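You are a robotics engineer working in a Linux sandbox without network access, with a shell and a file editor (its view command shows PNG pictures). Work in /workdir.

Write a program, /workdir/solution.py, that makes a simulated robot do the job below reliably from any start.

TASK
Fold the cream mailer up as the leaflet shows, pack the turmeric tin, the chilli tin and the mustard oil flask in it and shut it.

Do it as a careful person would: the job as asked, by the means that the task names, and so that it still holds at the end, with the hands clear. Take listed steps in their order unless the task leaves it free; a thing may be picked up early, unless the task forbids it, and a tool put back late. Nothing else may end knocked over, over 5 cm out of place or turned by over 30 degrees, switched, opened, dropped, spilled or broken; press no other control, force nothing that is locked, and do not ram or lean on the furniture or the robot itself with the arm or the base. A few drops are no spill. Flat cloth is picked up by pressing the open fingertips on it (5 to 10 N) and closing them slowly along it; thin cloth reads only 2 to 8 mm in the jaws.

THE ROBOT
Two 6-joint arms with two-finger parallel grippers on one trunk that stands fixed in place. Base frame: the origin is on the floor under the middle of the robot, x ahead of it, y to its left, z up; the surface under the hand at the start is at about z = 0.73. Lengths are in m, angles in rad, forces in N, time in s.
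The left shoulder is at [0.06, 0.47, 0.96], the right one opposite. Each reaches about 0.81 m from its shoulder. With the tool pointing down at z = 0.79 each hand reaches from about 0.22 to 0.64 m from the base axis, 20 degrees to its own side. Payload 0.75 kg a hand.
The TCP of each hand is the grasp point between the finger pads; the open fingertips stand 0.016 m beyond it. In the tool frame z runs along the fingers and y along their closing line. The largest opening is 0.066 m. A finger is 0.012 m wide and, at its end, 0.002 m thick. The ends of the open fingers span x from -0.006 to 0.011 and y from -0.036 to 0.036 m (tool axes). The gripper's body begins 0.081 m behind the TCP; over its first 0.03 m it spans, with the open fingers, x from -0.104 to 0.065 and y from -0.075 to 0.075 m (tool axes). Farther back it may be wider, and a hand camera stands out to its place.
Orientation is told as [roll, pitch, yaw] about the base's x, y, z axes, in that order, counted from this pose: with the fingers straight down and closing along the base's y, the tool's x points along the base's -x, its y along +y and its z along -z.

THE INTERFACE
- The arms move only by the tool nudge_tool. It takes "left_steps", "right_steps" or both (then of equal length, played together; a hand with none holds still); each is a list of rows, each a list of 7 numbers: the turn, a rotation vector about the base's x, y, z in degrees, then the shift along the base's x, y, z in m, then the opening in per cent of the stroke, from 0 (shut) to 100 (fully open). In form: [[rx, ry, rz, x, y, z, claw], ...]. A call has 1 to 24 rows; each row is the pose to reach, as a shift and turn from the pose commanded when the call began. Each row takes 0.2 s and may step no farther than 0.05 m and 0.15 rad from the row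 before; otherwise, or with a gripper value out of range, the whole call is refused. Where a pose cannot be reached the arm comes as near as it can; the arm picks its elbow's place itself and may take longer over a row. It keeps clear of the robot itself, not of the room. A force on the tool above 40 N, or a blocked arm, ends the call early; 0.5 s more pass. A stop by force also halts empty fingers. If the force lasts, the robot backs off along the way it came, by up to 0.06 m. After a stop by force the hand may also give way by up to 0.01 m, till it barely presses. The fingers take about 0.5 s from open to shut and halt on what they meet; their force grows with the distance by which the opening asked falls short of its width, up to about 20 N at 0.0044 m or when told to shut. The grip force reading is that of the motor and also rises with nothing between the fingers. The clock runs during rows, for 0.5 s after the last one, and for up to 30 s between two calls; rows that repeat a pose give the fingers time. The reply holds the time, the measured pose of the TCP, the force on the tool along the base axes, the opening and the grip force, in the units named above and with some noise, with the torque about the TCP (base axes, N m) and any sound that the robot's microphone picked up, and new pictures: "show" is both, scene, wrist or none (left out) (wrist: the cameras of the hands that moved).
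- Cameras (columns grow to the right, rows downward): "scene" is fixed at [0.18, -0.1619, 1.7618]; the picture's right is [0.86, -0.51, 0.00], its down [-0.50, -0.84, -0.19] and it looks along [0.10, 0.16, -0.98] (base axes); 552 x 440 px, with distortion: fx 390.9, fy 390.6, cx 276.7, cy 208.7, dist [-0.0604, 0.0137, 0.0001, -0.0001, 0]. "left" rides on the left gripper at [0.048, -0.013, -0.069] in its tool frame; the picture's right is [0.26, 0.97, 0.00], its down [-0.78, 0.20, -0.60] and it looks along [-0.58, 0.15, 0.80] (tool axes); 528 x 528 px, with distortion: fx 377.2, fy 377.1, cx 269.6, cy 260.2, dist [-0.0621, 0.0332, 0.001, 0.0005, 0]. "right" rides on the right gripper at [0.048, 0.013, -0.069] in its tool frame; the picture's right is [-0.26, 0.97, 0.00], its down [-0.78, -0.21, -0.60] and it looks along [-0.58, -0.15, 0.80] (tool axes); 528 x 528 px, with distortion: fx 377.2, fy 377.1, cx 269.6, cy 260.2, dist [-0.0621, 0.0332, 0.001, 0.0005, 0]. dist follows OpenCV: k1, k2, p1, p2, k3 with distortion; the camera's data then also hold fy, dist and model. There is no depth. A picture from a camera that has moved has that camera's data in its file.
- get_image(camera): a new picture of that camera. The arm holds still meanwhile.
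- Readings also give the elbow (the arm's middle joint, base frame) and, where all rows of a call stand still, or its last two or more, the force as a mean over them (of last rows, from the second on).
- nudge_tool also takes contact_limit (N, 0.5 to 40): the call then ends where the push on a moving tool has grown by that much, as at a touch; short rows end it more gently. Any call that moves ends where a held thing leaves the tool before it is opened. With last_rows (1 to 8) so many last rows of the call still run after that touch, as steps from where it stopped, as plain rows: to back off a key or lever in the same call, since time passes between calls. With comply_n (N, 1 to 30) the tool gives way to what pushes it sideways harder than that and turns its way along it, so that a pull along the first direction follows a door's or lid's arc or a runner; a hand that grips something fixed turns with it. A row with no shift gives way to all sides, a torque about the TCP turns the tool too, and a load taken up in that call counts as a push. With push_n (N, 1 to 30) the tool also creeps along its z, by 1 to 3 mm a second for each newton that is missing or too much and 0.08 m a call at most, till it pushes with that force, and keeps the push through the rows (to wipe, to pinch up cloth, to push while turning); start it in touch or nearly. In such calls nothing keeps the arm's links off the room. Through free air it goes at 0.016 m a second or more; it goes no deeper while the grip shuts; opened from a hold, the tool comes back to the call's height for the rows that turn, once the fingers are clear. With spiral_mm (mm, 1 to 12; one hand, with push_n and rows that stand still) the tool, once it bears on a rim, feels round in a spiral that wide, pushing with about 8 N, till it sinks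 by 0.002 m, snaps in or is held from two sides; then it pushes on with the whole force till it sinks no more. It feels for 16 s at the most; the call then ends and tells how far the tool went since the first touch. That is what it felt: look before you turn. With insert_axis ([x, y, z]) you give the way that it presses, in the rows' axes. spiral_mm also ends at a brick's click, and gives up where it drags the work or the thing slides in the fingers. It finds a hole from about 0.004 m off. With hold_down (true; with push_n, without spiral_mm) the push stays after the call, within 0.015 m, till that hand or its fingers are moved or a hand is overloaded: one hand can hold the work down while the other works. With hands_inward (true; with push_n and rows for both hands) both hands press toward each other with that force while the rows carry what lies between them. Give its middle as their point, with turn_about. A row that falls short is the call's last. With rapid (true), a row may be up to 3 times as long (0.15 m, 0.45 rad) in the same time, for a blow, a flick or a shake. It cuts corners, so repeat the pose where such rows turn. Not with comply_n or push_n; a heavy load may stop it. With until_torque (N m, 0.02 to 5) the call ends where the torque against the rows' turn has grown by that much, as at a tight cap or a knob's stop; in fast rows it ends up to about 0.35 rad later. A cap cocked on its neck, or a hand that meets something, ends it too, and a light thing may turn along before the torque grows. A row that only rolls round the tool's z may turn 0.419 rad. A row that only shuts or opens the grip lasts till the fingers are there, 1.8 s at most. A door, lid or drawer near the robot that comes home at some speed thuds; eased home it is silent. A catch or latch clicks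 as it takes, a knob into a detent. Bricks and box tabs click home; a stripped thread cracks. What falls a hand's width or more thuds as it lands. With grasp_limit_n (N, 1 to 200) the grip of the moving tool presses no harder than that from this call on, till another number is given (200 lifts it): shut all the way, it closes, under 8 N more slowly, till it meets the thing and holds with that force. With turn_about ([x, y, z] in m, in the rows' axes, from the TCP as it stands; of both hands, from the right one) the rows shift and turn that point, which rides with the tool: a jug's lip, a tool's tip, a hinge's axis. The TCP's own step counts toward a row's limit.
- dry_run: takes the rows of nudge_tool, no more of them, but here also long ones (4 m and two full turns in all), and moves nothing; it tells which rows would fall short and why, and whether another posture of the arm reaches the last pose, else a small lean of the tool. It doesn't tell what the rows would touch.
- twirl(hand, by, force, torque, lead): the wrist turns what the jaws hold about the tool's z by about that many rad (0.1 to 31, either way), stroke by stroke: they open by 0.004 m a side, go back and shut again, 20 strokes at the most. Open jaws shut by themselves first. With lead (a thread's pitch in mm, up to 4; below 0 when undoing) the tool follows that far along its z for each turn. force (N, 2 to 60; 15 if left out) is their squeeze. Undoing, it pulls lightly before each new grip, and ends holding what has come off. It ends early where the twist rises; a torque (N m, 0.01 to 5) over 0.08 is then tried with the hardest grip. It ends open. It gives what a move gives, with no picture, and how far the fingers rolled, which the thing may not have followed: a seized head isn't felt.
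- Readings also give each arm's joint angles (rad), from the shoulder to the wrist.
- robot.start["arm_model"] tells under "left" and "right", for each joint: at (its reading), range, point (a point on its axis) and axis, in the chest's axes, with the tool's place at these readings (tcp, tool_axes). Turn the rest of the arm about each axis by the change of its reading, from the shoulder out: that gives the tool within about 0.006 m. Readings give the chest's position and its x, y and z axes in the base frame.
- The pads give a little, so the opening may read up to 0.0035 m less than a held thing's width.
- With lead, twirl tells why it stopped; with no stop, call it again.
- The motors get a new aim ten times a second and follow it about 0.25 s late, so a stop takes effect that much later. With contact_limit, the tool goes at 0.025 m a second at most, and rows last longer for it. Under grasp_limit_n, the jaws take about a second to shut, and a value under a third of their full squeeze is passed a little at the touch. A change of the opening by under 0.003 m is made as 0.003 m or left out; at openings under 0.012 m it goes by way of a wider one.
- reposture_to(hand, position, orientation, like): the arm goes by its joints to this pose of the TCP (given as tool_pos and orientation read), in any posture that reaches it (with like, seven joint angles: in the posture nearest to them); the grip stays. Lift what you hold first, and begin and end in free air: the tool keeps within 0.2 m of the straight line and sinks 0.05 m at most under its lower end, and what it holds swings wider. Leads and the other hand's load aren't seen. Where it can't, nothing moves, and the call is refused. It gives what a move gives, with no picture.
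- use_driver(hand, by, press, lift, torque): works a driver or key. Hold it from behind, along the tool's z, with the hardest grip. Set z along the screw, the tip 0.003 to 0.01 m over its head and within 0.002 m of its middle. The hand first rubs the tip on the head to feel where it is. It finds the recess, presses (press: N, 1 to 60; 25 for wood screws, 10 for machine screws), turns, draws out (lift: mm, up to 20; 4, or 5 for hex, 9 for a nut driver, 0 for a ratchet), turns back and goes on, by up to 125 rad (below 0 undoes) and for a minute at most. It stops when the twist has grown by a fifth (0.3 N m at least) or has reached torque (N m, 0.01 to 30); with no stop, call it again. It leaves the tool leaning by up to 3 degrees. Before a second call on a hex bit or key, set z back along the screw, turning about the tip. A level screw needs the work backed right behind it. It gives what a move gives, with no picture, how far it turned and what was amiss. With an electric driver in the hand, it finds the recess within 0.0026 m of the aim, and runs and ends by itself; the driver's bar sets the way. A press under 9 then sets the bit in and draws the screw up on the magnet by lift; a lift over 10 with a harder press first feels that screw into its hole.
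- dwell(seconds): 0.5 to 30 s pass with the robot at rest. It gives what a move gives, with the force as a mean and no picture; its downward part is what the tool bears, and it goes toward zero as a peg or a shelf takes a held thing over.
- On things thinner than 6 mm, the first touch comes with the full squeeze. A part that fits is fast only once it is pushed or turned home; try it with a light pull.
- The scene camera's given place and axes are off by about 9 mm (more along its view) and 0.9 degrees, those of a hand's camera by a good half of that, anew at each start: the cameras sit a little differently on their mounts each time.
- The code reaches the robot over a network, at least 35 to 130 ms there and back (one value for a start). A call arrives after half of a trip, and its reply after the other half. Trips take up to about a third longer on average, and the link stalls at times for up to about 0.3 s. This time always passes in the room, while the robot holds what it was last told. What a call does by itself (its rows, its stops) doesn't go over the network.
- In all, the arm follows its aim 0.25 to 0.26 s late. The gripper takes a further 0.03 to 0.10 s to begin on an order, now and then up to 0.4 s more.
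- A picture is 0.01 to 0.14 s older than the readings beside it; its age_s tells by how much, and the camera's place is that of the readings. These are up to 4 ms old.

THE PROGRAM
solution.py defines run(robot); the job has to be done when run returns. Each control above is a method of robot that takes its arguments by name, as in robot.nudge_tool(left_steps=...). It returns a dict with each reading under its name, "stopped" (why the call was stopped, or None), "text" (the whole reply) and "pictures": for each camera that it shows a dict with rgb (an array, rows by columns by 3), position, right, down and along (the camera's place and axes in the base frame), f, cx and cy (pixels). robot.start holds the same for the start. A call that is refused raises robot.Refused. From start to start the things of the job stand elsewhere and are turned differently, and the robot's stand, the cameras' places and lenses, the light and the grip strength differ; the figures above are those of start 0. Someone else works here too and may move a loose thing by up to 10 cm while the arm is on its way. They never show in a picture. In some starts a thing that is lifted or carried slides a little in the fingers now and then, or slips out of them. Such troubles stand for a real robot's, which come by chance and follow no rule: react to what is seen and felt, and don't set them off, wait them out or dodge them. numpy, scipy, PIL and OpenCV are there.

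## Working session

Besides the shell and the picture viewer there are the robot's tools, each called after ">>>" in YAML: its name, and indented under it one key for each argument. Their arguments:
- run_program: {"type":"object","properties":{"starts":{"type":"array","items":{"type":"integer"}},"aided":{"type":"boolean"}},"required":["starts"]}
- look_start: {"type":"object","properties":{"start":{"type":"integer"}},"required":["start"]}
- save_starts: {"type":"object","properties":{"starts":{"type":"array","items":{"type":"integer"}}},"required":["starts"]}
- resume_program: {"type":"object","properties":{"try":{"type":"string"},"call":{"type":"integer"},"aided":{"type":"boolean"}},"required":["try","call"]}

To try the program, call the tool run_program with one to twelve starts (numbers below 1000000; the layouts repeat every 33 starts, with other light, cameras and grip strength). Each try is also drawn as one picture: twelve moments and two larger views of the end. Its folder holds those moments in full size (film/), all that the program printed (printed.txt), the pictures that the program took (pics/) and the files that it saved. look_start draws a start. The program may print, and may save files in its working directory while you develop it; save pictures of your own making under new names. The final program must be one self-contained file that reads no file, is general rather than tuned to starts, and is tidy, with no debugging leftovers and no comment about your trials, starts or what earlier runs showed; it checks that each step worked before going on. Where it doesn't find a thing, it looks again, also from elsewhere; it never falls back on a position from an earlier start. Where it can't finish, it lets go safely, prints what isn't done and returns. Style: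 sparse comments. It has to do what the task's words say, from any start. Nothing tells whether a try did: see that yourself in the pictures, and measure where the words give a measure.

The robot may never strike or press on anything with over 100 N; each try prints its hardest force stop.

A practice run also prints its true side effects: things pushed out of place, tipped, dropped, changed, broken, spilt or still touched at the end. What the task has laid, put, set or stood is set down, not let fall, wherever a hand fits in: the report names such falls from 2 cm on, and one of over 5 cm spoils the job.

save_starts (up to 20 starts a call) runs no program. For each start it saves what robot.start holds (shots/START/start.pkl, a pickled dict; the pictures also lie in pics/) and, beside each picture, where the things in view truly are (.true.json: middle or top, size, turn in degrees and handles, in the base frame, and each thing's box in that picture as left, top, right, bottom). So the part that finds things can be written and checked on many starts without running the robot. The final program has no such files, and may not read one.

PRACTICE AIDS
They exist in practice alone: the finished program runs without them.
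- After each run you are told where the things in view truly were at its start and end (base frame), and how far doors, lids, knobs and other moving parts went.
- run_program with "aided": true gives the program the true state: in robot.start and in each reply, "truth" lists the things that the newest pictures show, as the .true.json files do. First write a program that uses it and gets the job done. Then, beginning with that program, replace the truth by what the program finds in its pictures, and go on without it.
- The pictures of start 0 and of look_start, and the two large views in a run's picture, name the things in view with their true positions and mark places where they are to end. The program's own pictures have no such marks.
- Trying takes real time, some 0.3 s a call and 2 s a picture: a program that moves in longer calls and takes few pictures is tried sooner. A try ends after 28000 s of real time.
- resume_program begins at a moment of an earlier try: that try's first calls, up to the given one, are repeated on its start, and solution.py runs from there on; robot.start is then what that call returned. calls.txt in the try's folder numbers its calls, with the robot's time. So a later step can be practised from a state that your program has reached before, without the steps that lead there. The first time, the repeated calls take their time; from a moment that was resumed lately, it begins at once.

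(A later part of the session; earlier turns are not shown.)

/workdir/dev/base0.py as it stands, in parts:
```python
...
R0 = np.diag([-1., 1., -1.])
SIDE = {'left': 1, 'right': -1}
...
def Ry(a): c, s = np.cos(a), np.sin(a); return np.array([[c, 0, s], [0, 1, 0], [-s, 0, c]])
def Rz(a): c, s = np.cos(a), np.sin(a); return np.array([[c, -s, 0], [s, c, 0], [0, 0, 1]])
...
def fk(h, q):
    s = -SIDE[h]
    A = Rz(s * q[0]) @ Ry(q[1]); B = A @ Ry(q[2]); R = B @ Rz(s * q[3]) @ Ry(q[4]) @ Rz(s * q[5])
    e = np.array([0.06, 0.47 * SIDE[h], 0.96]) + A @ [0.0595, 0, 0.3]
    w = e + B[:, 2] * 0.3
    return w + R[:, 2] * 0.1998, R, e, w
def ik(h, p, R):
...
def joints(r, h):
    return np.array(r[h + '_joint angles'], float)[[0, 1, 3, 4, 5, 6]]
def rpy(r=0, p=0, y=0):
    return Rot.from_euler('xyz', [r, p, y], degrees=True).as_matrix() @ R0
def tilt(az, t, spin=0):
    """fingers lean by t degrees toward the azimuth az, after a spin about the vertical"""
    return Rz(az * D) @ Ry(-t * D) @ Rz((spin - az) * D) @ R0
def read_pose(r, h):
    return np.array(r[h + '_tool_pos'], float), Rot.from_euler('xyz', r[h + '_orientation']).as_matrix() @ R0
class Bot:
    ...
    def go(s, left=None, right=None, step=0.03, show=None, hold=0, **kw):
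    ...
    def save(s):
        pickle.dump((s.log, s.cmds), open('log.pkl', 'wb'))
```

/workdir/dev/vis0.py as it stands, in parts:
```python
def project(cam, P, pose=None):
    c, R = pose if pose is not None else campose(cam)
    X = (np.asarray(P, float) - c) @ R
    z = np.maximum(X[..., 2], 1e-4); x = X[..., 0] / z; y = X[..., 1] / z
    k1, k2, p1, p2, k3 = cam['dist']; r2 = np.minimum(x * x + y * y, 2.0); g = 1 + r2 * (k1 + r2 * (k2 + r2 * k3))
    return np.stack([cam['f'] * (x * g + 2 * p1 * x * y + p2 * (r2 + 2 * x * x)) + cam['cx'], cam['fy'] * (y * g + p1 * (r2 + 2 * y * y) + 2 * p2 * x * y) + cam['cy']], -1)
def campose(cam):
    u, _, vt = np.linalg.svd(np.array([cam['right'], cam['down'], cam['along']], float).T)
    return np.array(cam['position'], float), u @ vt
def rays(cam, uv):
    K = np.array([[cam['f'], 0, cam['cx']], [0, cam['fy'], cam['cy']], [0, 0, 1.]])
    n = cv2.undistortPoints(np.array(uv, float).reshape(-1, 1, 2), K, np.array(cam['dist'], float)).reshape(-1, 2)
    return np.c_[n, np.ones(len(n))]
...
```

View /tmp/a.png

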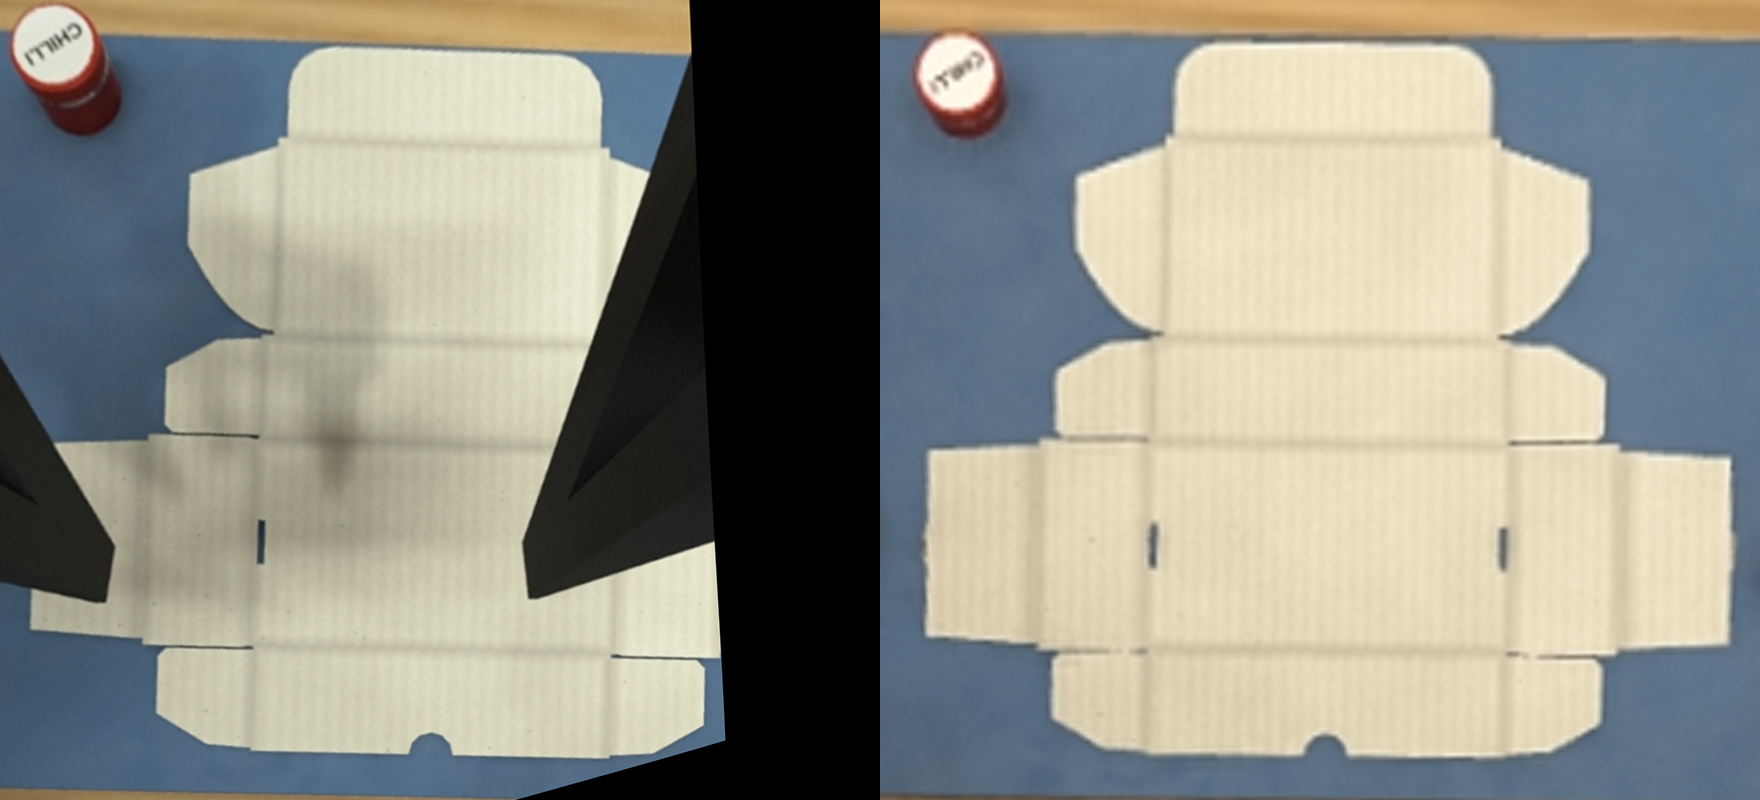

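View /tmp/b.png

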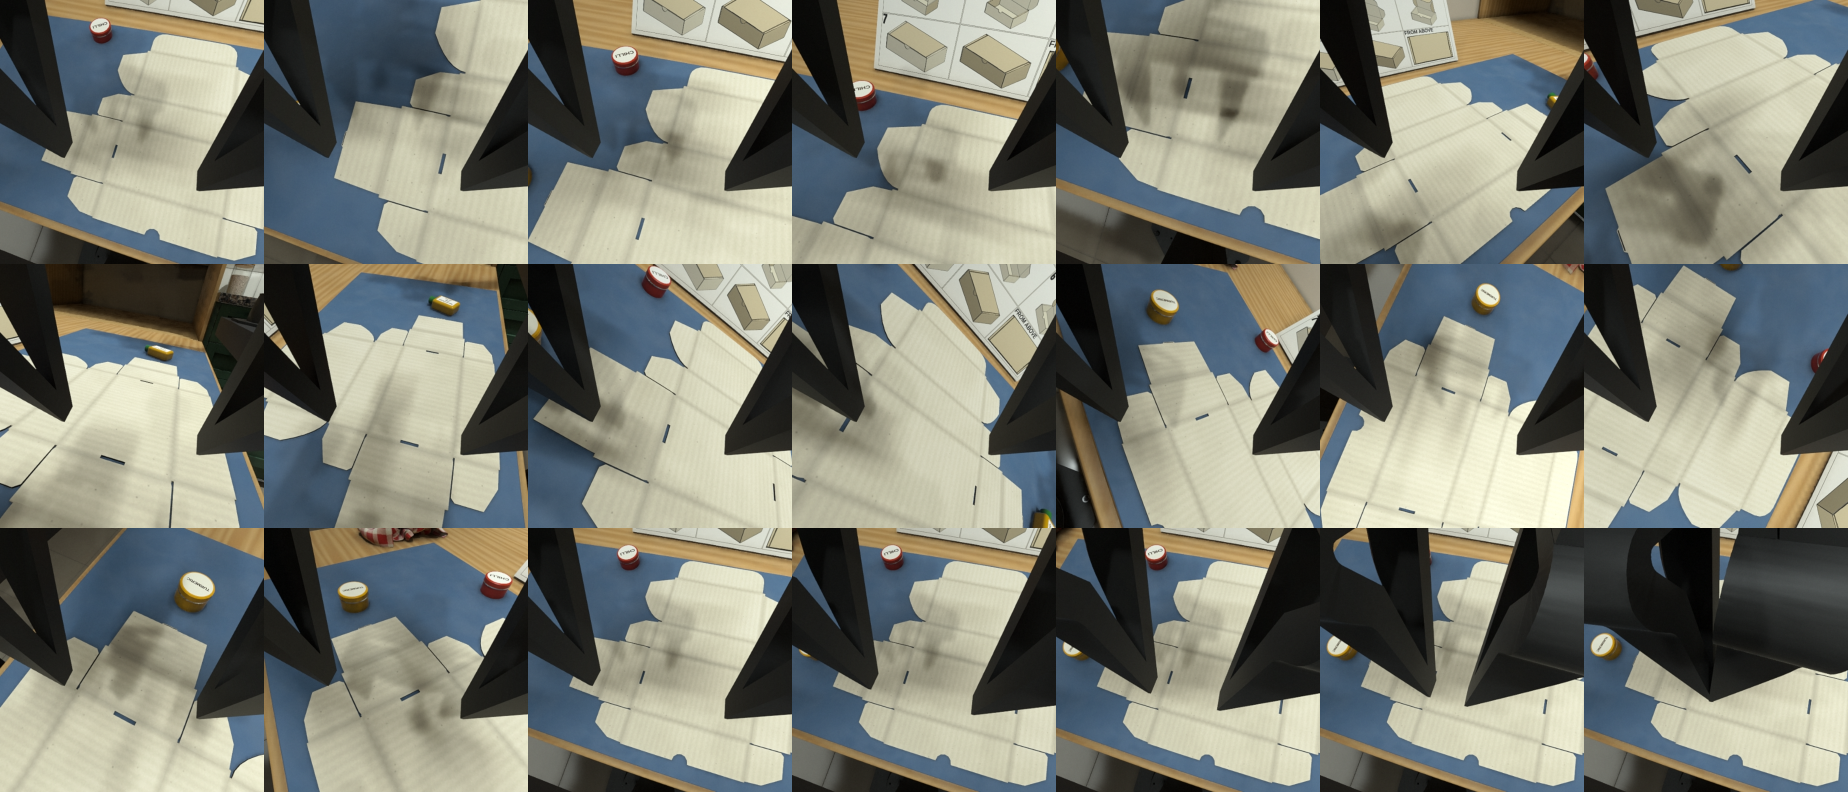

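```bash
cd /workdir; cat > dev/fit1.py <<'EOF'
exec(open('dev/base0.py').read());exec(open('dev/vis0.py').read())
from PIL import Image
from scipy.ndimage import map_coordinates
HALF=np.array([(-103,10.5),(-103,89),(-101.5,89.2),(-101,111),(-86,135),(-57,135),(-53.5,132),(-53,91),(-52,91),(-52,145),(-49,145.2),(-46.5,198),(46.5,198),(49,145.2),(52,145),(52,91),(53,91),(53.5,132),(57,135),(86,135),(101,111),(101.5,89.2),(103,89),(104,84),(107,93),(115,104),(130,116),(149,127),(183,127),(199,84),(203,84),(203,79.5),(232,79),(240,76),(246,70),(249,60),(249,0)],float)/1000
def samples(half,ds=0.004):
    P=[];N=[];I=[]
    for s in (1,-1):
        for i in range(len(half)-1):
            a,b=half[i]*[1,s],half[i+1]*[1,s];l=np.linalg.norm(b-a)
            if l<0.006 or i in (6,8,14,16): continue
            n=max(1,int((l-.004)/ds));t=(b-a)/l
            for k in range(n):
                u=(.002+(l-.004)*(k+.5)/n)/l
                P.append(a+(b-a)*u);N.append(np.array([-t[1],t[0]])*s);I.append((i,u,s))
    return np.array(P),np.array(N),np.array(I)
def measure(cam,pose,P,N,w):
    g=cv2.GaussianBlur(cam['rgb'].astype(np.float32),(0,0),0.7)
    uv=project(cam,P,pose);T=np.c_[-N[:,1],N[:,0],N[:,2]]
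    t=project(cam,P+T*1e-3,pose)-uv;t/=np.linalg.norm(t,axis=1)[:,None]+1e-9;n=np.c_[t[:,1],-t[:,0]]
    n*=np.sign(((project(cam,P+N*1e-3,pose)-uv)*n).sum(1))[:,None]
    d=np.arange(-w-5,w+5.01,.5);Q=(uv[:,None]+n[:,None]*d[None,:,None]).astype(np.float32)
    V=cv2.remap(g,Q[...,0],Q[...,1],cv2.INTER_LINEAR,borderValue=0)
    r=V[...,0];G=np.zeros_like(r);G[:,1:-1]=r[:,:-2]-r[:,2:]
    blue=(V[...,2]>V[...,0]*1.15)&(V[...,2]>35);cream=(V[...,0]>V[...,2]*1.0)&(V[...,0]>90)&(V[...,2]>V[...,0]*.6)
    ok=np.zeros_like(blue);ok[:,10:-10]=blue[:,20:]&cream[:,4:-16]
    S=G*ok;k=np.clip(S.argmax(1),1,len(d)-2);i=np.arange(len(P))
    a,b,c=G[i,k-1],G[i,k],G[i,k+1];off=d[k]+.5*np.clip((a-c)/(2*(a-2*b+c)-1e-9),-1,1)
    good=(S[i,k]>8)&(uv>6).all(1)&(uv<np.array(r.shape)*0+[cam['rgb'].shape[1]-6,cam['rgb'].shape[0]-6]).all(1)
    return uv+n*off[:,None],n,good
def move(pose,x): return pose[0]+x[:3],Rot.from_rotvec(x[3:]).as_matrix()@pose[1]
def fitpose(cam,pose,P,N,ws=(40,25,14,8,4,3,2)):
    for w in ws:
        q,n,ok=measure(cam,pose,P,N,w)
        if ok.sum()<20: return pose,9,0,None
        for it in range(4):
            f=lambda x:((project(cam,P[ok],move(pose,x))-q[ok])*n[ok]).sum(1)
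            e=f(np.zeros(6));J=np.stack([(f(np.eye(6)[k]*1e-5)-e)/1e-5 for k in range(6)],1)
            W=1/(1+(e/max(.4,w/5))**2);H=J.T@(J*W[:,None])+np.diag([1/.003**2]*3+[1/.03**2]*3)*(w*w/4 if w>4 else .01)
            pose=move(pose,-np.linalg.solve(H,J.T@(W*e)))
    return pose,np.median(np.abs(e)),ok.sum(),np.linalg.inv(H)*.3**2
if __name__=='__main__':
    data=[]
    for st in (0,8,16):
        L,C=pickle.load(open(f'runs/004_start{st}/log.pkl','rb'))
        c=np.array([t for t in L[0]['truth'] if t['name']=='cream mailer'][0]['centre']);c[2]=0.7436
        for r,cm in zip(L[2:],C[2:]):
            for h in SIDE:
                if h in r['pictures']: data.append(dict(st=st,h=h,cam=r['pictures'][h],c=c,r={k:v for k,v in r.items() if k!='pictures'},cmd=cm[h],pose=campose(r['pictures'][h])))
    half=HALF.copy()
    for it in range(12):
        P,N,I=samples(half);P3=np.c_[P,np.zeros(len(P))];N3=np.c_[N,np.zeros(len(P))]
        A=[];B=[]
        for d in data:
            d['pose'],d['e'],d['n'],d['cov']=fitpose(d['cam'],d['pose'],P3+d['c'],N3,*([(4,3,2)] if it else []))
            if d['e']>.9 or d['n']<40: continue
            q,n,ok=measure(d['cam'],d['pose'],P3+d['c'],N3,4)
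            ry=rays(d['cam'],q[ok])@d['pose'][1].T;X=d['pose'][0]+ry*((d['c'][2]-d['pose'][0][2])/ry[:,2])[:,None]-d['c']
            e=((X[:,:2]-P[ok])*N[ok]).sum(1)
            for (i,u,s),nn,ee in zip(I[ok],N[ok],e):
                a=np.zeros(half.shape);i=int(i);a[i]=nn*[1,s]*(1-u);a[i+1]=nn*[1,s]*u;w=1/np.sqrt(1+(ee/.0005)**2);A.append(a.ravel()*w);B.append(ee*w)
        A=np.array(A);B=np.array(B)
        half=half+np.linalg.solve(A.T@A+np.eye(A.shape[1])*1.0,A.T@B).reshape(-1,2)
        half[:,0]-=(half[11,0]+half[12,0])/2
        print(it,np.std(B)*1000,sum(d['e']<.9 for d in data),len(data))
    print(np.round(half*1000,1).tolist())
    pickle.dump((data,half),open('/tmp/cal.pkl','wb'))
    for d in data[::4]:
        p0=campose(d['cam']);print(d['st'],d['h'],round(d['e'],2),d['n'],np.round((d['pose'][0]-p0[0])*1000,1),np.round(Rot.from_matrix(d['pose'][1]@p0[1].T).as_rotvec()/D,2))
EOF
time python3 dev/fit1.py
```

```text
0 0.23021047071228162 118 118
1 0.16228772327330962 118 118
2 0.1431207259923302 118 118
3 0.14183456666052283 118 118
4 0.13950984669873231 118 118
5 0.13719777114349868 118 118
6 0.13611899148079493 118 118
7 0.13515755472704608 118 118
8 0.13423514413556167 118 118
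9 0.1335007067126633 118 118
10 0.1344130725648591 118 118
11 0.13393953054072186 118 118
[[-103.1, 10.5], [-103.1, 89.0], [-101.6, 89.2], [-100.2, 110.4], [-85.7, 135.5], [-57.1, 135.5], [-53.6, 132.0], [-53.1, 91.0], [-52.1, 91.0], [-52.1, 145.0], [-49.1, 145.2], [-46.0, 198.4], [46.0, 198.5], [49.0, 145.2], [51.9, 145.0], [51.9, 91.0], [52.9, 91.0], [53.4, 132.0], [56.9, 135.6], [85.7, 135.6], [100.3, 110.6], [101.7, 89.2], [101.1, 87.9], [105.2, 82.1], [107.6, 93.9], [116.3, 105.2], [129.0, 115.9], [147.4, 126.8], [183.3, 126.8], [198.5, 83.8], [202.9, 84.0], [202.9, 78.7], [231.9, 78.8], [239.5, 75.6], [246.5, 69.8], [249.9, 60.3], [248.9, 0.0]]
0 left 0.08 152 [10.7  2.2  1.8] [ 0.5   1.16 -1.23]
0 left 0.08 78 [10.9  1.4  1. ] [ 0.2   1.29 -0.91]
0 left 0.08 165 [-0.5 -1.9  3.4] [ 0.2   1.4  -0.24]
0 left 0.07 95 [ 6.9 12.2 -3.3] [1.78 1.11 0.13]
0 left 0.08 153 [10.7  2.3  2. ] [ 0.55  1.2  -1.23]
0 left 0.06 97 [10.7  2.   1.7] [ 0.59  1.24 -1.26]
0 right 0.06 61 [0.3 0.8 4.4] [ 1.03  0.47 -0.46]
0 right 0.05 122 [-1.2 -3.8  3. ] [ 0.36 -0.08 -1.14]
0 right 0.07 115 [ 0.7 -1.1  4.9] [ 0.8   0.72 -0.64]
0 right 0.06 90 [2.3 0.9 4.5] [ 1.02  0.63 -0.74]
0 right 0.08 132 [0.9 1.5 4.4] [ 0.84  0.51 -0.46]
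8 left 0.06 156 [0.9 6.3 3.1] [-2.09  2.05  1.99]
8 left 0.05 91 [1.9 6.1 3.2] [-1.72  0.9   3.52]
8 left 0.07 149 [-1.6  2.9  4.7] [-2.36  2.11  1.37]
8 right 0.09 105 [ -1.3  -4.5 -11.1] [1.87 0.36 2.06]
8 right 0.07 125 [  6.6   2.1 -10. ] [ 0.25 -0.02  2.23]
8 right 0.08 92 [  4.8   1.9 -10.7] [ 0.29 -1.14  1.7 ]
8 right 0.07 136 [ -0.6  -0.6 -12.2] [-0.44 -0.47  1.95]
8 right 0.06 144 [  0.9  -4.6 -10.5] [1.34 0.52 2.38]
16 left 0.07 158 [-1.7 -0.6 -3.5] [-0.66 -0.87  1.38]
16 left 0.06 60 [-1.5 -0.3 -4. ] [-0.28 -0.99  1.44]
16 left 0.08 173 [-1.7 -4.4 -2.2] [-0.73 -0.93  1.12]
16 left 0.05 108 [-5.   0.5 -0.9] [-1.51 -0.41  0.7 ]
16 left 0.06 158 [-1.7 -0.5 -3.4] [-0.66 -0.86  1.38]
16 left 0.07 98 [-1.7 -0.4 -3.6] [-0.65 -0.88  1.36]
16 right 0.1 61 [-2.   9.2 -1. ] [ 2.34 -0.22 -1.87]
16 right 0.09 123 [-7.2  0.4 -1.2] [ 1.54 -0.81 -3.76]
16 right 0.09 115 [2.8 5.8 4.5] [ 2.2   1.29 -2.23]
16 right 0.06 85 [3.9 6.7 0.1] [ 2.32  0.33 -2.45]
16 right 0.07 142 [-2.9  9.3 -0.5] [ 2.18  0.11 -1.96]
real	0m23.231s
user	0m22.756s
sys	0m1.711s
```

```bash
cd /workdir; cat > dev/fit2.py <<'EOF'
exec(open('dev/fit1.py').read().split("if __name__")[0])
from scipy.optimize import least_squares
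data,half=pickle.load(open('/tmp/cal.pkl','rb'))
def chain(h,q):
    s=-SIDE[h];o=np.array([0.06,0.47*SIDE[h],0.96])
    A0=Rz(s*q[0]);A=A0@Ry(q[1]);B=A@Ry(q[2]);C=B@Rz(s*q[3]);E=C@Ry(q[4]);R=E@Rz(s*q[5])
    e=o+A@[0.0595,0,0.3];w=e+B[:,2]*.3
    ax=np.array([[0,0,s],A0[:,1],A0[:,1],s*B[:,2],C[:,1],s*E[:,2]]);pt=np.array([o,o,e,w,w,w])
    com=[(1,.79,o+A@[.02,0,.226]),(2,.32,e+B[:,2]*.106),(3,.41,e+B[:,2]*.251),(4,.115,w+E[:,2]*.047),(5,.42,w+R@[-.034,0,.115]),(5,.17,w+R[:,2]*.155)]
    tau=np.array([sum(m*np.cross(c-pt[j],[0,0,-9.81])@ax[j] for k,m,c in com if k>=j) for j in range(6)])
    return w+R[:,2]*.1998,R,ax,pt,tau
if __name__=='__main__':
  for st in (0,8,16):
   for h in SIDE:
    ds=[d for d in data if d['st']==st and d['h']==h][:17]
    p,R=fk(h,joints(ds[0]['r'],h))[:2];c,Rc=campose(ds[0]['cam']);m0=(R.T@(c-p),R.T@Rc)
    for d in ds:
        d['q']=joints(d['r'],h);d['tau']=chain(h,d['q'])[4]
        # refine joints with the finer pose reading
        pr,Rr=read_pose(d['r'],h);cc,Rcc=campose(d['cam']);d['q']=ik(h,pr,Rcc@m0[1].T)
    def res(x,mode):
        out=[]
        for d in ds:
            dq=x[:6].copy()
            if mode>=1: dq+=x[12:18]*d['tau']
            if mode>=2: dq+=x[18:24]*np.tanh(d['tau']/.03)
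            p,R=fk(h,d['q']+dq)[:2];m=move(m0,x[6:12])
            c,Rc=p+R@m[0],R@m[1];e=np.r_[c-d['pose'][0],Rot.from_matrix(Rc@d['pose'][1].T).as_rotvec()*.2];out.append(e)
        return np.r_[np.ravel(out)*1000,x*2]
    for mode in (0,1,2):
        o=least_squares(res,np.zeros(24),args=(mode,));e=o.fun[:-24].reshape(-1,6)
        print(st,h,mode,'rms',e.std(0).round(2),'b',(o.x[:6]/D).round(1),'cam',(o.x[6:9]*1000).round(1),(o.x[9:12]/D).round(1),*(['c',(o.x[12:18]/D).round(2)] if mode else []),*(['s',(o.x[18:24]/D).round(2)] if mode>1 else []))
EOF
python3 dev/fit2.py
```

```text
0 left 0 rms [0.57 0.78 0.53 0.27 0.35 0.26] b [-0.8  0.4 -0.3  1.   1.5 -0.7] cam [-6.2 -2.7 -3.6] [-0.4 -0.4  0.7]
0 left 1 rms [0.57 0.79 0.33 0.25 0.26 0.25] b [-0.8  0.8 -0.5  0.9  1.5 -0.7] cam [-6.2 -2.8 -4. ] [-0.3 -0.4  0.7] c [-0.   -0.06  0.07 -0.23 -0.26  1.58]
0 left 2 rms [0.57 0.78 0.33 0.25 0.27 0.26] b [-0.8  0.4 -0.2  0.9  1.5 -0.7] cam [-6.2 -2.8 -4. ] [-0.3 -0.4  0.7] c [-0.   -0.06  0.05 -0.26 -0.04  1.93] s [-0.    0.4  -0.24  0.01 -0.04 -0.02]
0 right 0 rms [0.34 0.26 0.19 0.18 0.16 0.13] b [-0.3 -0.4  0.6  0.9 -0.7  0. ] cam [-0.3  1.6 -3.6] [0.  0.2 0. ]
0 right 1 rms [0.31 0.24 0.17 0.2  0.19 0.1 ] b [-0.3 -0.5  0.4  0.9 -0.7  0. ] cam [-0.3  1.7 -3.6] [0.  0.2 0. ] c [-0.    0.01  0.06  0.21 -0.04 -0.07]
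0 right 2 rms [0.31 0.23 0.17 0.2  0.19 0.1 ] b [-0.3 -0.2  0.2  0.9 -0.7  0. ] cam [-0.3  1.6 -3.7] [ 0.   0.2 -0. ] c [-0.    0.01  0.07  0.16 -0.12 -1.56] s [ 0.   -0.24  0.19  0.    0.02  0.12]
8 left 0 rms [0.59 1.08 0.52 0.4  0.41 0.16] b [-1.  -0.9  1.1  3.3 -1.1 -0.2] cam [ 3.5  5.4 -0.5] [-0.1 -0.1  0.1]
8 left 1 rms [0.57 1.01 0.38 0.52 0.41 0.19] b [-1.  -1.2  0.7  3.3 -1.1 -0.2] cam [ 3.6  5.4 -0.5] [-0.1 -0.1  0.2] c [-0.    0.04  0.14  0.07 -0.3   0.27]
8 left 2 rms [0.57 1.01 0.38 0.51 0.41 0.21] b [-1.  -0.6  0.3  3.3 -1.1 -0.2] cam [ 3.6  5.4 -0.6] [-0.1 -0.1  0.2] c [-0.    0.04  0.14 -0.17 -0.23 -1.07] s [ 0.   -0.6   0.34  0.03 -0.01  0.12]
8 right 0 rms [0.19 0.23 0.21 0.27 0.25 0.16] b [-0.3 -0.2  0.2  0.8 -0.  -1.5] cam [-4.2 -3.3 11.4] [ 0.2 -0.  -1.5]
8 right 1 rms [0.2  0.24 0.19 0.23 0.25 0.14] b [-0.3 -0.1  0.2  0.8 -0.  -1.5] cam [-4.2 -3.3 11.4] [ 0.2 -0.  -1.5] c [-0.   -0.   -0.01  0.38 -0.23  0.05]
8 right 2 rms [0.19 0.24 0.19 0.22 0.23 0.15] b [-0.3 -0.1  0.1  0.8 -0.  -1.5] cam [-4.2 -3.2 11.3] [ 0.2 -0.  -1.5] c [ 0.   -0.   -0.   -0.14 -0.3   2.05] s [ 0.   -0.07  0.09  0.09  0.01 -0.15]
16 left 0 rms [0.53 0.78 0.44 0.51 0.42 0.29] b [ 0.4 -0.7  0.9 -0.2 -1.5  0.8] cam [-2.7  1.9  2.4] [ 0.2 -0.1 -0.8]
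16 left 1 rms [0.47 0.77 0.33 0.52 0.39 0.32] b [ 0.4 -0.8  0.3 -0.2 -1.5  0.8] cam [-2.6  1.9  2.4] [ 0.2 -0.  -0.8] c [-0.    0.02  0.21 -0.01  0.04 -0.36]
16 left 2 rms [0.47 0.77 0.33 0.5  0.4  0.3 ] b [ 0.4 -0.4  0.1 -0.2 -1.5  0.8] cam [-2.6  1.9  2.4] [ 0.2 -0.  -0.8] c [-0.    0.02  0.22  0.22 -0.   -5.02] s [-0.   -0.4   0.13 -0.05  0.01  0.34]
16 right 0 rms [0.74 1.06 0.72 0.68 0.58 0.35] b [-0.1 -1.2  1.6  1.9 -2.4  0.6] cam [-0.4  6.6  3.6] [ 0.1 -0.3  0.6]
16 right 1 rms [0.59 1.03 0.5  0.75 0.47 0.36] b [-0.1 -1.5  0.9  1.9 -2.4  0.6] cam [-0.3  6.6  3.6] [ 0.1 -0.3  0.6] c [ 0.    0.05  0.24  0.13  0.05 -0.66]
16 right 2 rms [0.58 1.02 0.51 0.72 0.48 0.35] b [-0.1 -0.8  0.4  1.9 -2.4  0.6] cam [-0.3  6.5  3.6] [ 0.1 -0.3  0.6] c [-0.    0.05  0.27  0.85 -0.48 -4.7 ] s [-0.   -0.76  0.38 -0.13  0.1   0.29]
```

```bash
cd /workdir; cat > dev/fit3.py <<'EOF'
exec(open('dev/fit2.py').read().split("if __name__=='__main__':\n  for st")[0])
for st in (0,8,16):
   for h in SIDE:
    ds=[d for d in data if d['st']==st and d['h']==h][:17]
    p,R=fk(h,joints(ds[0]['r'],h))[:2];c,Rc=campose(ds[0]['cam']);m0=(R.T@(c-p),R.T@Rc)
    prev=ik(h,[0.30, 0.38 * SIDE[h], 0.98], rpy())
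    for d in ds:
        pr,Rr=read_pose(d['r'],h);cc,Rcc=campose(d['cam']);d['q']=ik(h,pr,Rcc@m0[1].T);d['tau']=chain(h,d['q'])[4]
        d['qc']=ik(h,*d['cmd']);d['mv']=d['qc']-prev;prev=d['qc']
    qm=np.mean([d['q'] for d in ds],0)
    def res(x,mode):
        out=[]
        for d in ds:
            dq=x[:6]+x[12:18]*d['tau']*[0,1,1,0,0,0]
            if 'm' in mode: dq=dq+x[18:24]*np.tanh(d['mv']/.01)
            if 'g' in mode: dq=dq+x[24:30]*(d['q']-qm)
            p,R=fk(h,d['q']+dq)[:2];m=move(m0,x[6:12])
            if 'b' in mode:
                o=np.array([.06,.47*SIDE[h],.96]);Rb=Rot.from_rotvec([x[33],x[34],0]).as_matrix();p=o+Rb@(p-o)+x[30:33];R=Rb@R
            c,Rc=p+R@m[0],R@m[1];e=np.r_[c-d['pose'][0],Rot.from_matrix(Rc@d['pose'][1].T).as_rotvec()*.2];out.append(e)
        return np.r_[np.ravel(out)*1000,x*10]
    for mode in ('m','g','b'):
        o=least_squares(res,np.zeros(35),args=(mode,));e=o.fun[:-35].reshape(-1,6)
        print(st,h,mode,'rms',e.std(0).round(2),(o.x[13:15]/D).round(2),{'m':(o.x[18:24]/D).round(2),'g':(o.x[24:30]/D).round(2),'b':np.r_[o.x[30:33]*1000,o.x[33:35]/D].round(2)}[mode])
    if st==16 and h=='right':
        for d in ds: print(((d['q']-d['qc'])/D).round(2),np.sign(d['mv']),((read_pose(d['r'],h)[0]-d['cmd'][0])*1000).round(1))
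EOF
python3 dev/fit3.py
```

```text
0 left m rms [0.6  0.72 0.33 0.28 0.35 0.27] [-0.05  0.11] [-0.    0.02  0.05  0.    0.04  0.01]
0 left g rms [0.62 0.64 0.38 0.3  0.27 0.25] [-0.05  0.24] [-0.17  0.38  0.37  0.16  0.18 -0.  ]
0 left b rms [0.31 0.29 0.16 0.19 0.2  0.15] [-0.01 -0.  ] [ 4.79  1.73 -0.46 -0.13 -0.45]
0 right m rms [0.29 0.24 0.16 0.19 0.19 0.13] [0.01 0.06] [ 0.   -0.02 -0.01 -0.01 -0.    0.02]
0 right g rms [0.25 0.19 0.12 0.19 0.18 0.15] [-0.13  0.1 ] [ 0.17  0.6  -0.13 -0.03 -0.1   0.02]
0 right b rms [0.24 0.19 0.13 0.15 0.16 0.09] [-0.01  0.02] [-0.84 -1.32 -0.36  0.04 -0.12]
8 left m rms [0.58 0.91 0.34 0.5  0.43 0.2 ] [0.05 0.01] [-0.03 -0.07 -0.11 -0.03 -0.04 -0.06]
8 left g rms [0.56 0.8  0.35 0.51 0.36 0.32] [-0.07 -0.19] [ 0.41 -0.16 -0.68 -0.02 -0.29  0.01]
8 left b rms [0.42 0.39 0.3  0.31 0.34 0.16] [-0.02  0.08] [-4.68  2.05  0.45 -0.42 -0.29]
8 right m rms [0.21 0.22 0.18 0.26 0.25 0.14] [ 0.   -0.02] [-0.    0.    0.01 -0.02  0.01  0.01]
8 right g rms [0.18 0.22 0.22 0.29 0.22 0.13] [-0.02  0.02] [ 0.02  0.22  0.09 -0.05 -0.03  0.01]
8 right b rms [0.14 0.2  0.14 0.12 0.14 0.08] [-0.  0.] [ 0.87 -0.42 -0.96  0.13  0.13]
16 left m rms [0.47 0.72 0.32 0.53 0.38 0.32] [0.02 0.17] [ 0.01 -0.05 -0.06  0.01 -0.01  0.01]
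16 left g rms [0.37 0.53 0.34 0.55 0.4  0.41] [-0.15  0.16] [ 0.45  0.48 -0.31 -0.08 -0.13  0.  ]
16 left b rms [0.16 0.23 0.19 0.15 0.12 0.08] [-0.    0.06] [-4.8   0.55 -0.99 -0.05 -0.36]
16 right m rms [0.57 0.95 0.46 0.74 0.49 0.37] [0.07 0.22] [ 0.03 -0.08 -0.07 -0.01 -0.02  0.  ]
16 right g rms [0.29 0.54 0.32 0.74 0.48 0.57] [-0.35  0.19] [ 0.68  1.41 -0.68 -0.1  -0.3   0.02]
16 right b rms [0.16 0.26 0.14 0.24 0.16 0.08] [0.   0.07] [-6.7  -2.38 -0.34  0.05 -0.52]
[-0.2  -0.76  0.76 -0.46 -0.25  0.1 ] [ 1.  1. -1.  1.  1.  1.] [ 1.4 -3.3  2.4]
[-0.15 -1.42  0.99 -0.04 -0.62  0.21] [-1.  1.  1.  1. -1. -1.] [ 0.2 -1.4  6.3]
[-0.2  -0.83  1.05  0.16 -0.3   0.06] [ 1.  1. -1. -1. -1.  1.] [-1.1 -2.8  2.2]
[-0.05 -1.02  1.62 -0.05 -0.52 -0.  ] [ 1.  1. -1. -1. -1.  1.] [-2.3 -3.3  1.4]
[-0.04  1.19  0.8  -0.49 -0.91  0.6 ] [ 1. -1.  1.  1.  1. -1.] [ -0.9  -4.  -14. ]
[-0.63  0.9   0.25  1.22 -0.04 -0.98] [ 1. -1.  1. -1. -1. -1.] [-0.1 -2.5 -7.9]
[-0.37 -0.88  0.87  0.98 -0.01 -0.91] [-1.  1. -1.  1.  1. -1.] [-2.4 -2.8  2.8]
[-0.51  1.12 -0.39  0.63  1.96 -0.48] [-1. -1.  1.  1. -1. -1.] [-3.9 -2.8 -6.5]
[-0.81 -0.35  0.03  1.33  0.97 -1.42] [ 1.  1. -1. -1.  1.  1.] [-0.7 -3.6  2.6]
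[-0.19  0.44  0.31 -0.52  0.05  0.48] [-1. -1.  1.  1. -1.  1.] [-1.4 -3.6 -5. ]
[-0.04 -1.01  1.33  0.53 -0.7  -0.13] [ 1.  1. -1.  1. -1. -1.] [-2.1 -4.4  1.6]
[ 0.31  0.81  0.32 -1.91  1.63  2.15] [ 1. -1.  1. -1. -1.  1.] [-0.8 -7.6 -9. ]
[ 0.52 -0.44 -0.15 -1.92  2.12  1.58] [-1.  1. -1.  1.  1.  1.] [-2.3 -4.4  1.9]
[ 0.51 -0.02 -0.34 -2.23  2.18  2.31] [-1.  1. -1.  1. -1. -1.] [-3.4 -3.1 -1.7]
[ 0.44  1.59 -0.85 -1.84  1.66  1.98] [ 1. -1.  1. -1.  1.  1.] [-1.2 -3.  -9.6]
[ 0.11 -0.43  0.45 -0.93  0.37  0.93] [ 1.  1. -1.  1.  1. -1.] [-0.1 -3.7  1.4]
[-0.03 -0.82  0.88 -0.35 -0.48  0.21] [-1.  1. -1.  1.  1. -1.] [ 0.1 -2.   2.3]
```

```bash
cd /workdir; cat > dev/e3.py <<'EOF'
def repost(b, h, p, R):
    b.r = b.robot.reposture_to(hand=h, position=[float(v) for v in p], orientation=[float(v) for v in Rot.from_matrix(R @ R0).as_euler('xyz')])
    b.cmd[h] = (np.array(p, float), R); b.log.append(b.r); b.cmds.append(dict(b.cmd))
def run(robot):
    b = Bot(robot)
    for h in SIDE: repost(b, h, [0.33, 0.2 * SIDE[h], 0.9], rpy())
    print(b.r['text'])
    rng = np.random.default_rng(0)
    q0 = {h: ik(h, *b.cmd[h]) for h in SIDE}
    def goq(dq, **kw):
        b.go(**{h: (*fk(h, q0[h] + dq)[:2], 100) for h in SIDE}, **kw)
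    # staircase on all joints together
    for k in [1,2,3,4,5,6,7,8,7,6,5,4,3,2,1,0,-1,-2,-1,0,1,2,3,4]:
        goq(np.ones(6) * k * 0.4 * D * [1,1,-1,1,1,1])
    for i in range(3):
        b.r = robot.dwell(seconds=2); b.log.append(b.r); b.cmds.append(dict(b.cmd))
    for i in range(60):
        T = {}
        for h in SIDE:
            while True:
                if i % 4 == 0:
                    p = np.array([rng.uniform(.3, .45), SIDE[h] * rng.uniform(.14, .3), rng.uniform(.82, .88)]); R = tilt(-SIDE[h] * rng.uniform(0, 100), rng.uniform(0, 30), rng.uniform(-60, 60))
                else:
                    p = b.cmd[h][0] + rng.normal(size=3) * 0.008; R = Rot.from_rotvec(rng.normal(size=3) * .02).as_matrix() @ b.cmd[h][1]
                q = ik(h, p, R)
                if q is not None and q[4] > .3 and q[2] > .6: break
            T[h] = (p, R, 100)
        b.go(**T, hold=0 if i % 2 else 2)
    b.go(left=([0.33, 0.08, 0.83], tilt(-90, 30, -90), 100), right=([0.34, -0.08, 0.85], rpy(), 100), hold=3, show='wrist')
    for sp, cl in [(30, 100), (60, 100), (90, 100), (90, 0), (0, 0), (-45, 100), (-90, 100)]:
        b.go(right=([0.34, -0.08, 0.85], rpy(0, 0, sp), cl), left=([0.33, 0.08, 0.83], tilt(-90, 30, -90), 100), hold=3, show='wrist')
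    b.save()
EOF
cat dev/base0.py dev/e3.py > solution.py
```

```text
(no output)
```

>>> run_program:
  starts: [0]

```text
start 0: the program ran to its end; ended at 140 s after 97 calls; force stops 0; side effects: none; picture: runs/005_start0/film.png
truly, at the start (base frame, m): cream mailer middle [0.348, -0.02, 0.743], turned -90.0 degrees; turmeric tin middle [0.337, 0.279, 0.755], turned 24.0 degrees; cream mailer inside top [0.352, -0.02, 0.744], turned -90.0 degrees; chilli tin middle [0.468, 0.283, 0.755], turned 62.0 degrees; mustard oil flask middle [0.382, -0.343, 0.752], turned 34.0 degrees; cream mailer left inner wall middle [0.348, 0.153, 0.743], turned to -0.0 degrees (shut 90.0, open 0.0); cream mailer left wall top middle [0.348, 0.125, 0.743], turned to -0.0 degrees (shut 90.0, open 0.0); cream mailer left outer wall middle [0.348, 0.097, 0.743], turned to 0.0 degrees (shut 90.0, open 0.0); cream mailer right outer wall middle [0.348, -0.137, 0.743], turned to 0.0 degrees (shut 90.0, open 0.0); cream mailer left front ear middle [0.273, 0.09, 0.743], turned to -0.0 degrees (shut 90.0, open 0.0); cream mailer right wall top middle [0.348, -0.165, 0.743], turned to -0.0 degrees (shut 90.0, open 0.0); cream mailer right front ear middle [0.273, -0.13, 0.743], turned to -0.0 degrees (shut 90.0, open 0.0); cream mailer right inner wall middle [0.348, -0.193, 0.743], turned to -0.0 degrees (shut 90.0, open 0.0); cream mailer right back ear middle [0.423, -0.13, 0.743], turned to 0.0 degrees (shut 90.0, open 0.0); cream mailer left back ear middle [0.423, 0.09, 0.743], turned to 0.0 degrees (shut 90.0, open 0.0); cream mailer front wall middle [0.271, -0.02, 0.743], turned to 0.0 degrees (shut 90.0, open 0.0)
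truly, at the end (base frame, m): cream mailer middle [0.348, -0.02, 0.743], turned -90.0 degrees; turmeric tin middle [0.337, 0.279, 0.755], turned 24.0 degrees; cream mailer inside top [0.352, -0.02, 0.744], turned -90.0 degrees; chilli tin middle [0.468, 0.283, 0.755], turned 62.0 degrees; mustard oil flask middle [0.382, -0.343, 0.752], turned 34.0 degrees; cream mailer left outer wall middle [0.348, 0.097, 0.743], turned to 0.0 degrees (shut 90.0, open 0.0); cream mailer left front ear middle [0.273, 0.09, 0.743], turned to -0.0 degrees (shut 90.0, open 0.0); cream mailer left inner wall middle [0.348, 0.153, 0.743], turned to -0.0 degrees (shut 90.0, open 0.0); cream mailer right outer wall middle [0.348, -0.137, 0.743], turned to 0.0 degrees (shut 90.0, open 0.0); cream mailer left back ear middle [0.423, 0.09, 0.743], turned to 0.0 degrees (shut 90.0, open 0.0); cream mailer right front ear middle [0.273, -0.13, 0.743], turned to -0.0 degrees (shut 90.0, open 0.0); cream mailer right wall top middle [0.348, -0.165, 0.743], turned to -0.0 degrees (shut 90.0, open 0.0); cream mailer front wall middle [0.271, -0.02, 0.743], turned to 0.0 degrees (shut 90.0, open 0.0); cream mailer right back ear middle [0.423, -0.13, 0.743], turned to 0.0 degrees (shut 90.0, open 0.0); blue styling board middle [0.413, -0.02, 0.736], turned -90.0 degrees; cream mailer back wall middle [0.425, -0.02, 0.743], turned to -0.0 degrees (shut 90.0, open 0.0)
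truly, parts that move: cream mailer left inner wall turns from 90 (shut) to 0 (open) degrees: -0 at the start, -0 to -0 on the way, -0 at the end; cream mailer left wall top turns from 90 (shut) to 0 (open) degrees: -0 at the start, -0 to -0 on the way, -0 at the end; cream mailer left outer wall turns from 90 (shut) to 0 (open) degrees: 0 at the start, 0 to 0 on the way, 0 at the end; cream mailer right outer wall turns from 90 (shut) to 0 (open) degrees: 0 at the start, 0 to 0 on the way, 0 at the end; cream mailer left front ear turns from 90 (shut) to 0 (open) degrees: -0 at the start, -0 to -0 on the way, -0 at the end; cream mailer right wall top turns from 90 (shut) to 0 (open) degrees: -0 at the start, -0 to -0 on the way, -0 at the end; cream mailer right front ear turns from 90 (shut) to 0 (open) degrees: -0 at the start, -0 to -0 on the way, -0 at the end; cream mailer right inner wall turns from 90 (shut) to 0 (open) degrees: -0 at the start, -0 to -0 on the way, -0 at the end
t: 2.6
left_tool_pos: [0.3279, 0.1997, 0.8967]
left_orientation: [0.009, 0.011, 0.005]
left_force: [0.6, -0.1, 1.9]
left_ft_torque: [0.07, 0.14, 0.02]
left_finger_gap: 0.066
left_grip_force: 0.2
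left_joint angles: [0.789, 0.209, 0.0, 1.864, 0.003, 1.082, 0.791]
left_elbow: [0.145, 0.385, 1.2411]
right_tool_pos: [0.3274, -0.2011, 0.887]
right_orientation: [-0.028, 0.028, 0.002]
right_force: [3.4, 2.8, -0.4]
right_ft_torque: [-0.06, 0.1, -0.02]
right_finger_gap: 0.066
right_grip_force: 0.3
right_joint angles: [0.789, 0.236, 0.0, 1.862, 0.002, 1.082, 0.784]
right_elbow: [0.15, -0.3791, 1.2379]
chest position: [-0.0001, -0.0, 0.96]
chest axes: [[1.0, 0.0, 0.0], [0.0, 1.0, 0.0], [0.0, 0.0, 1.0]]
```

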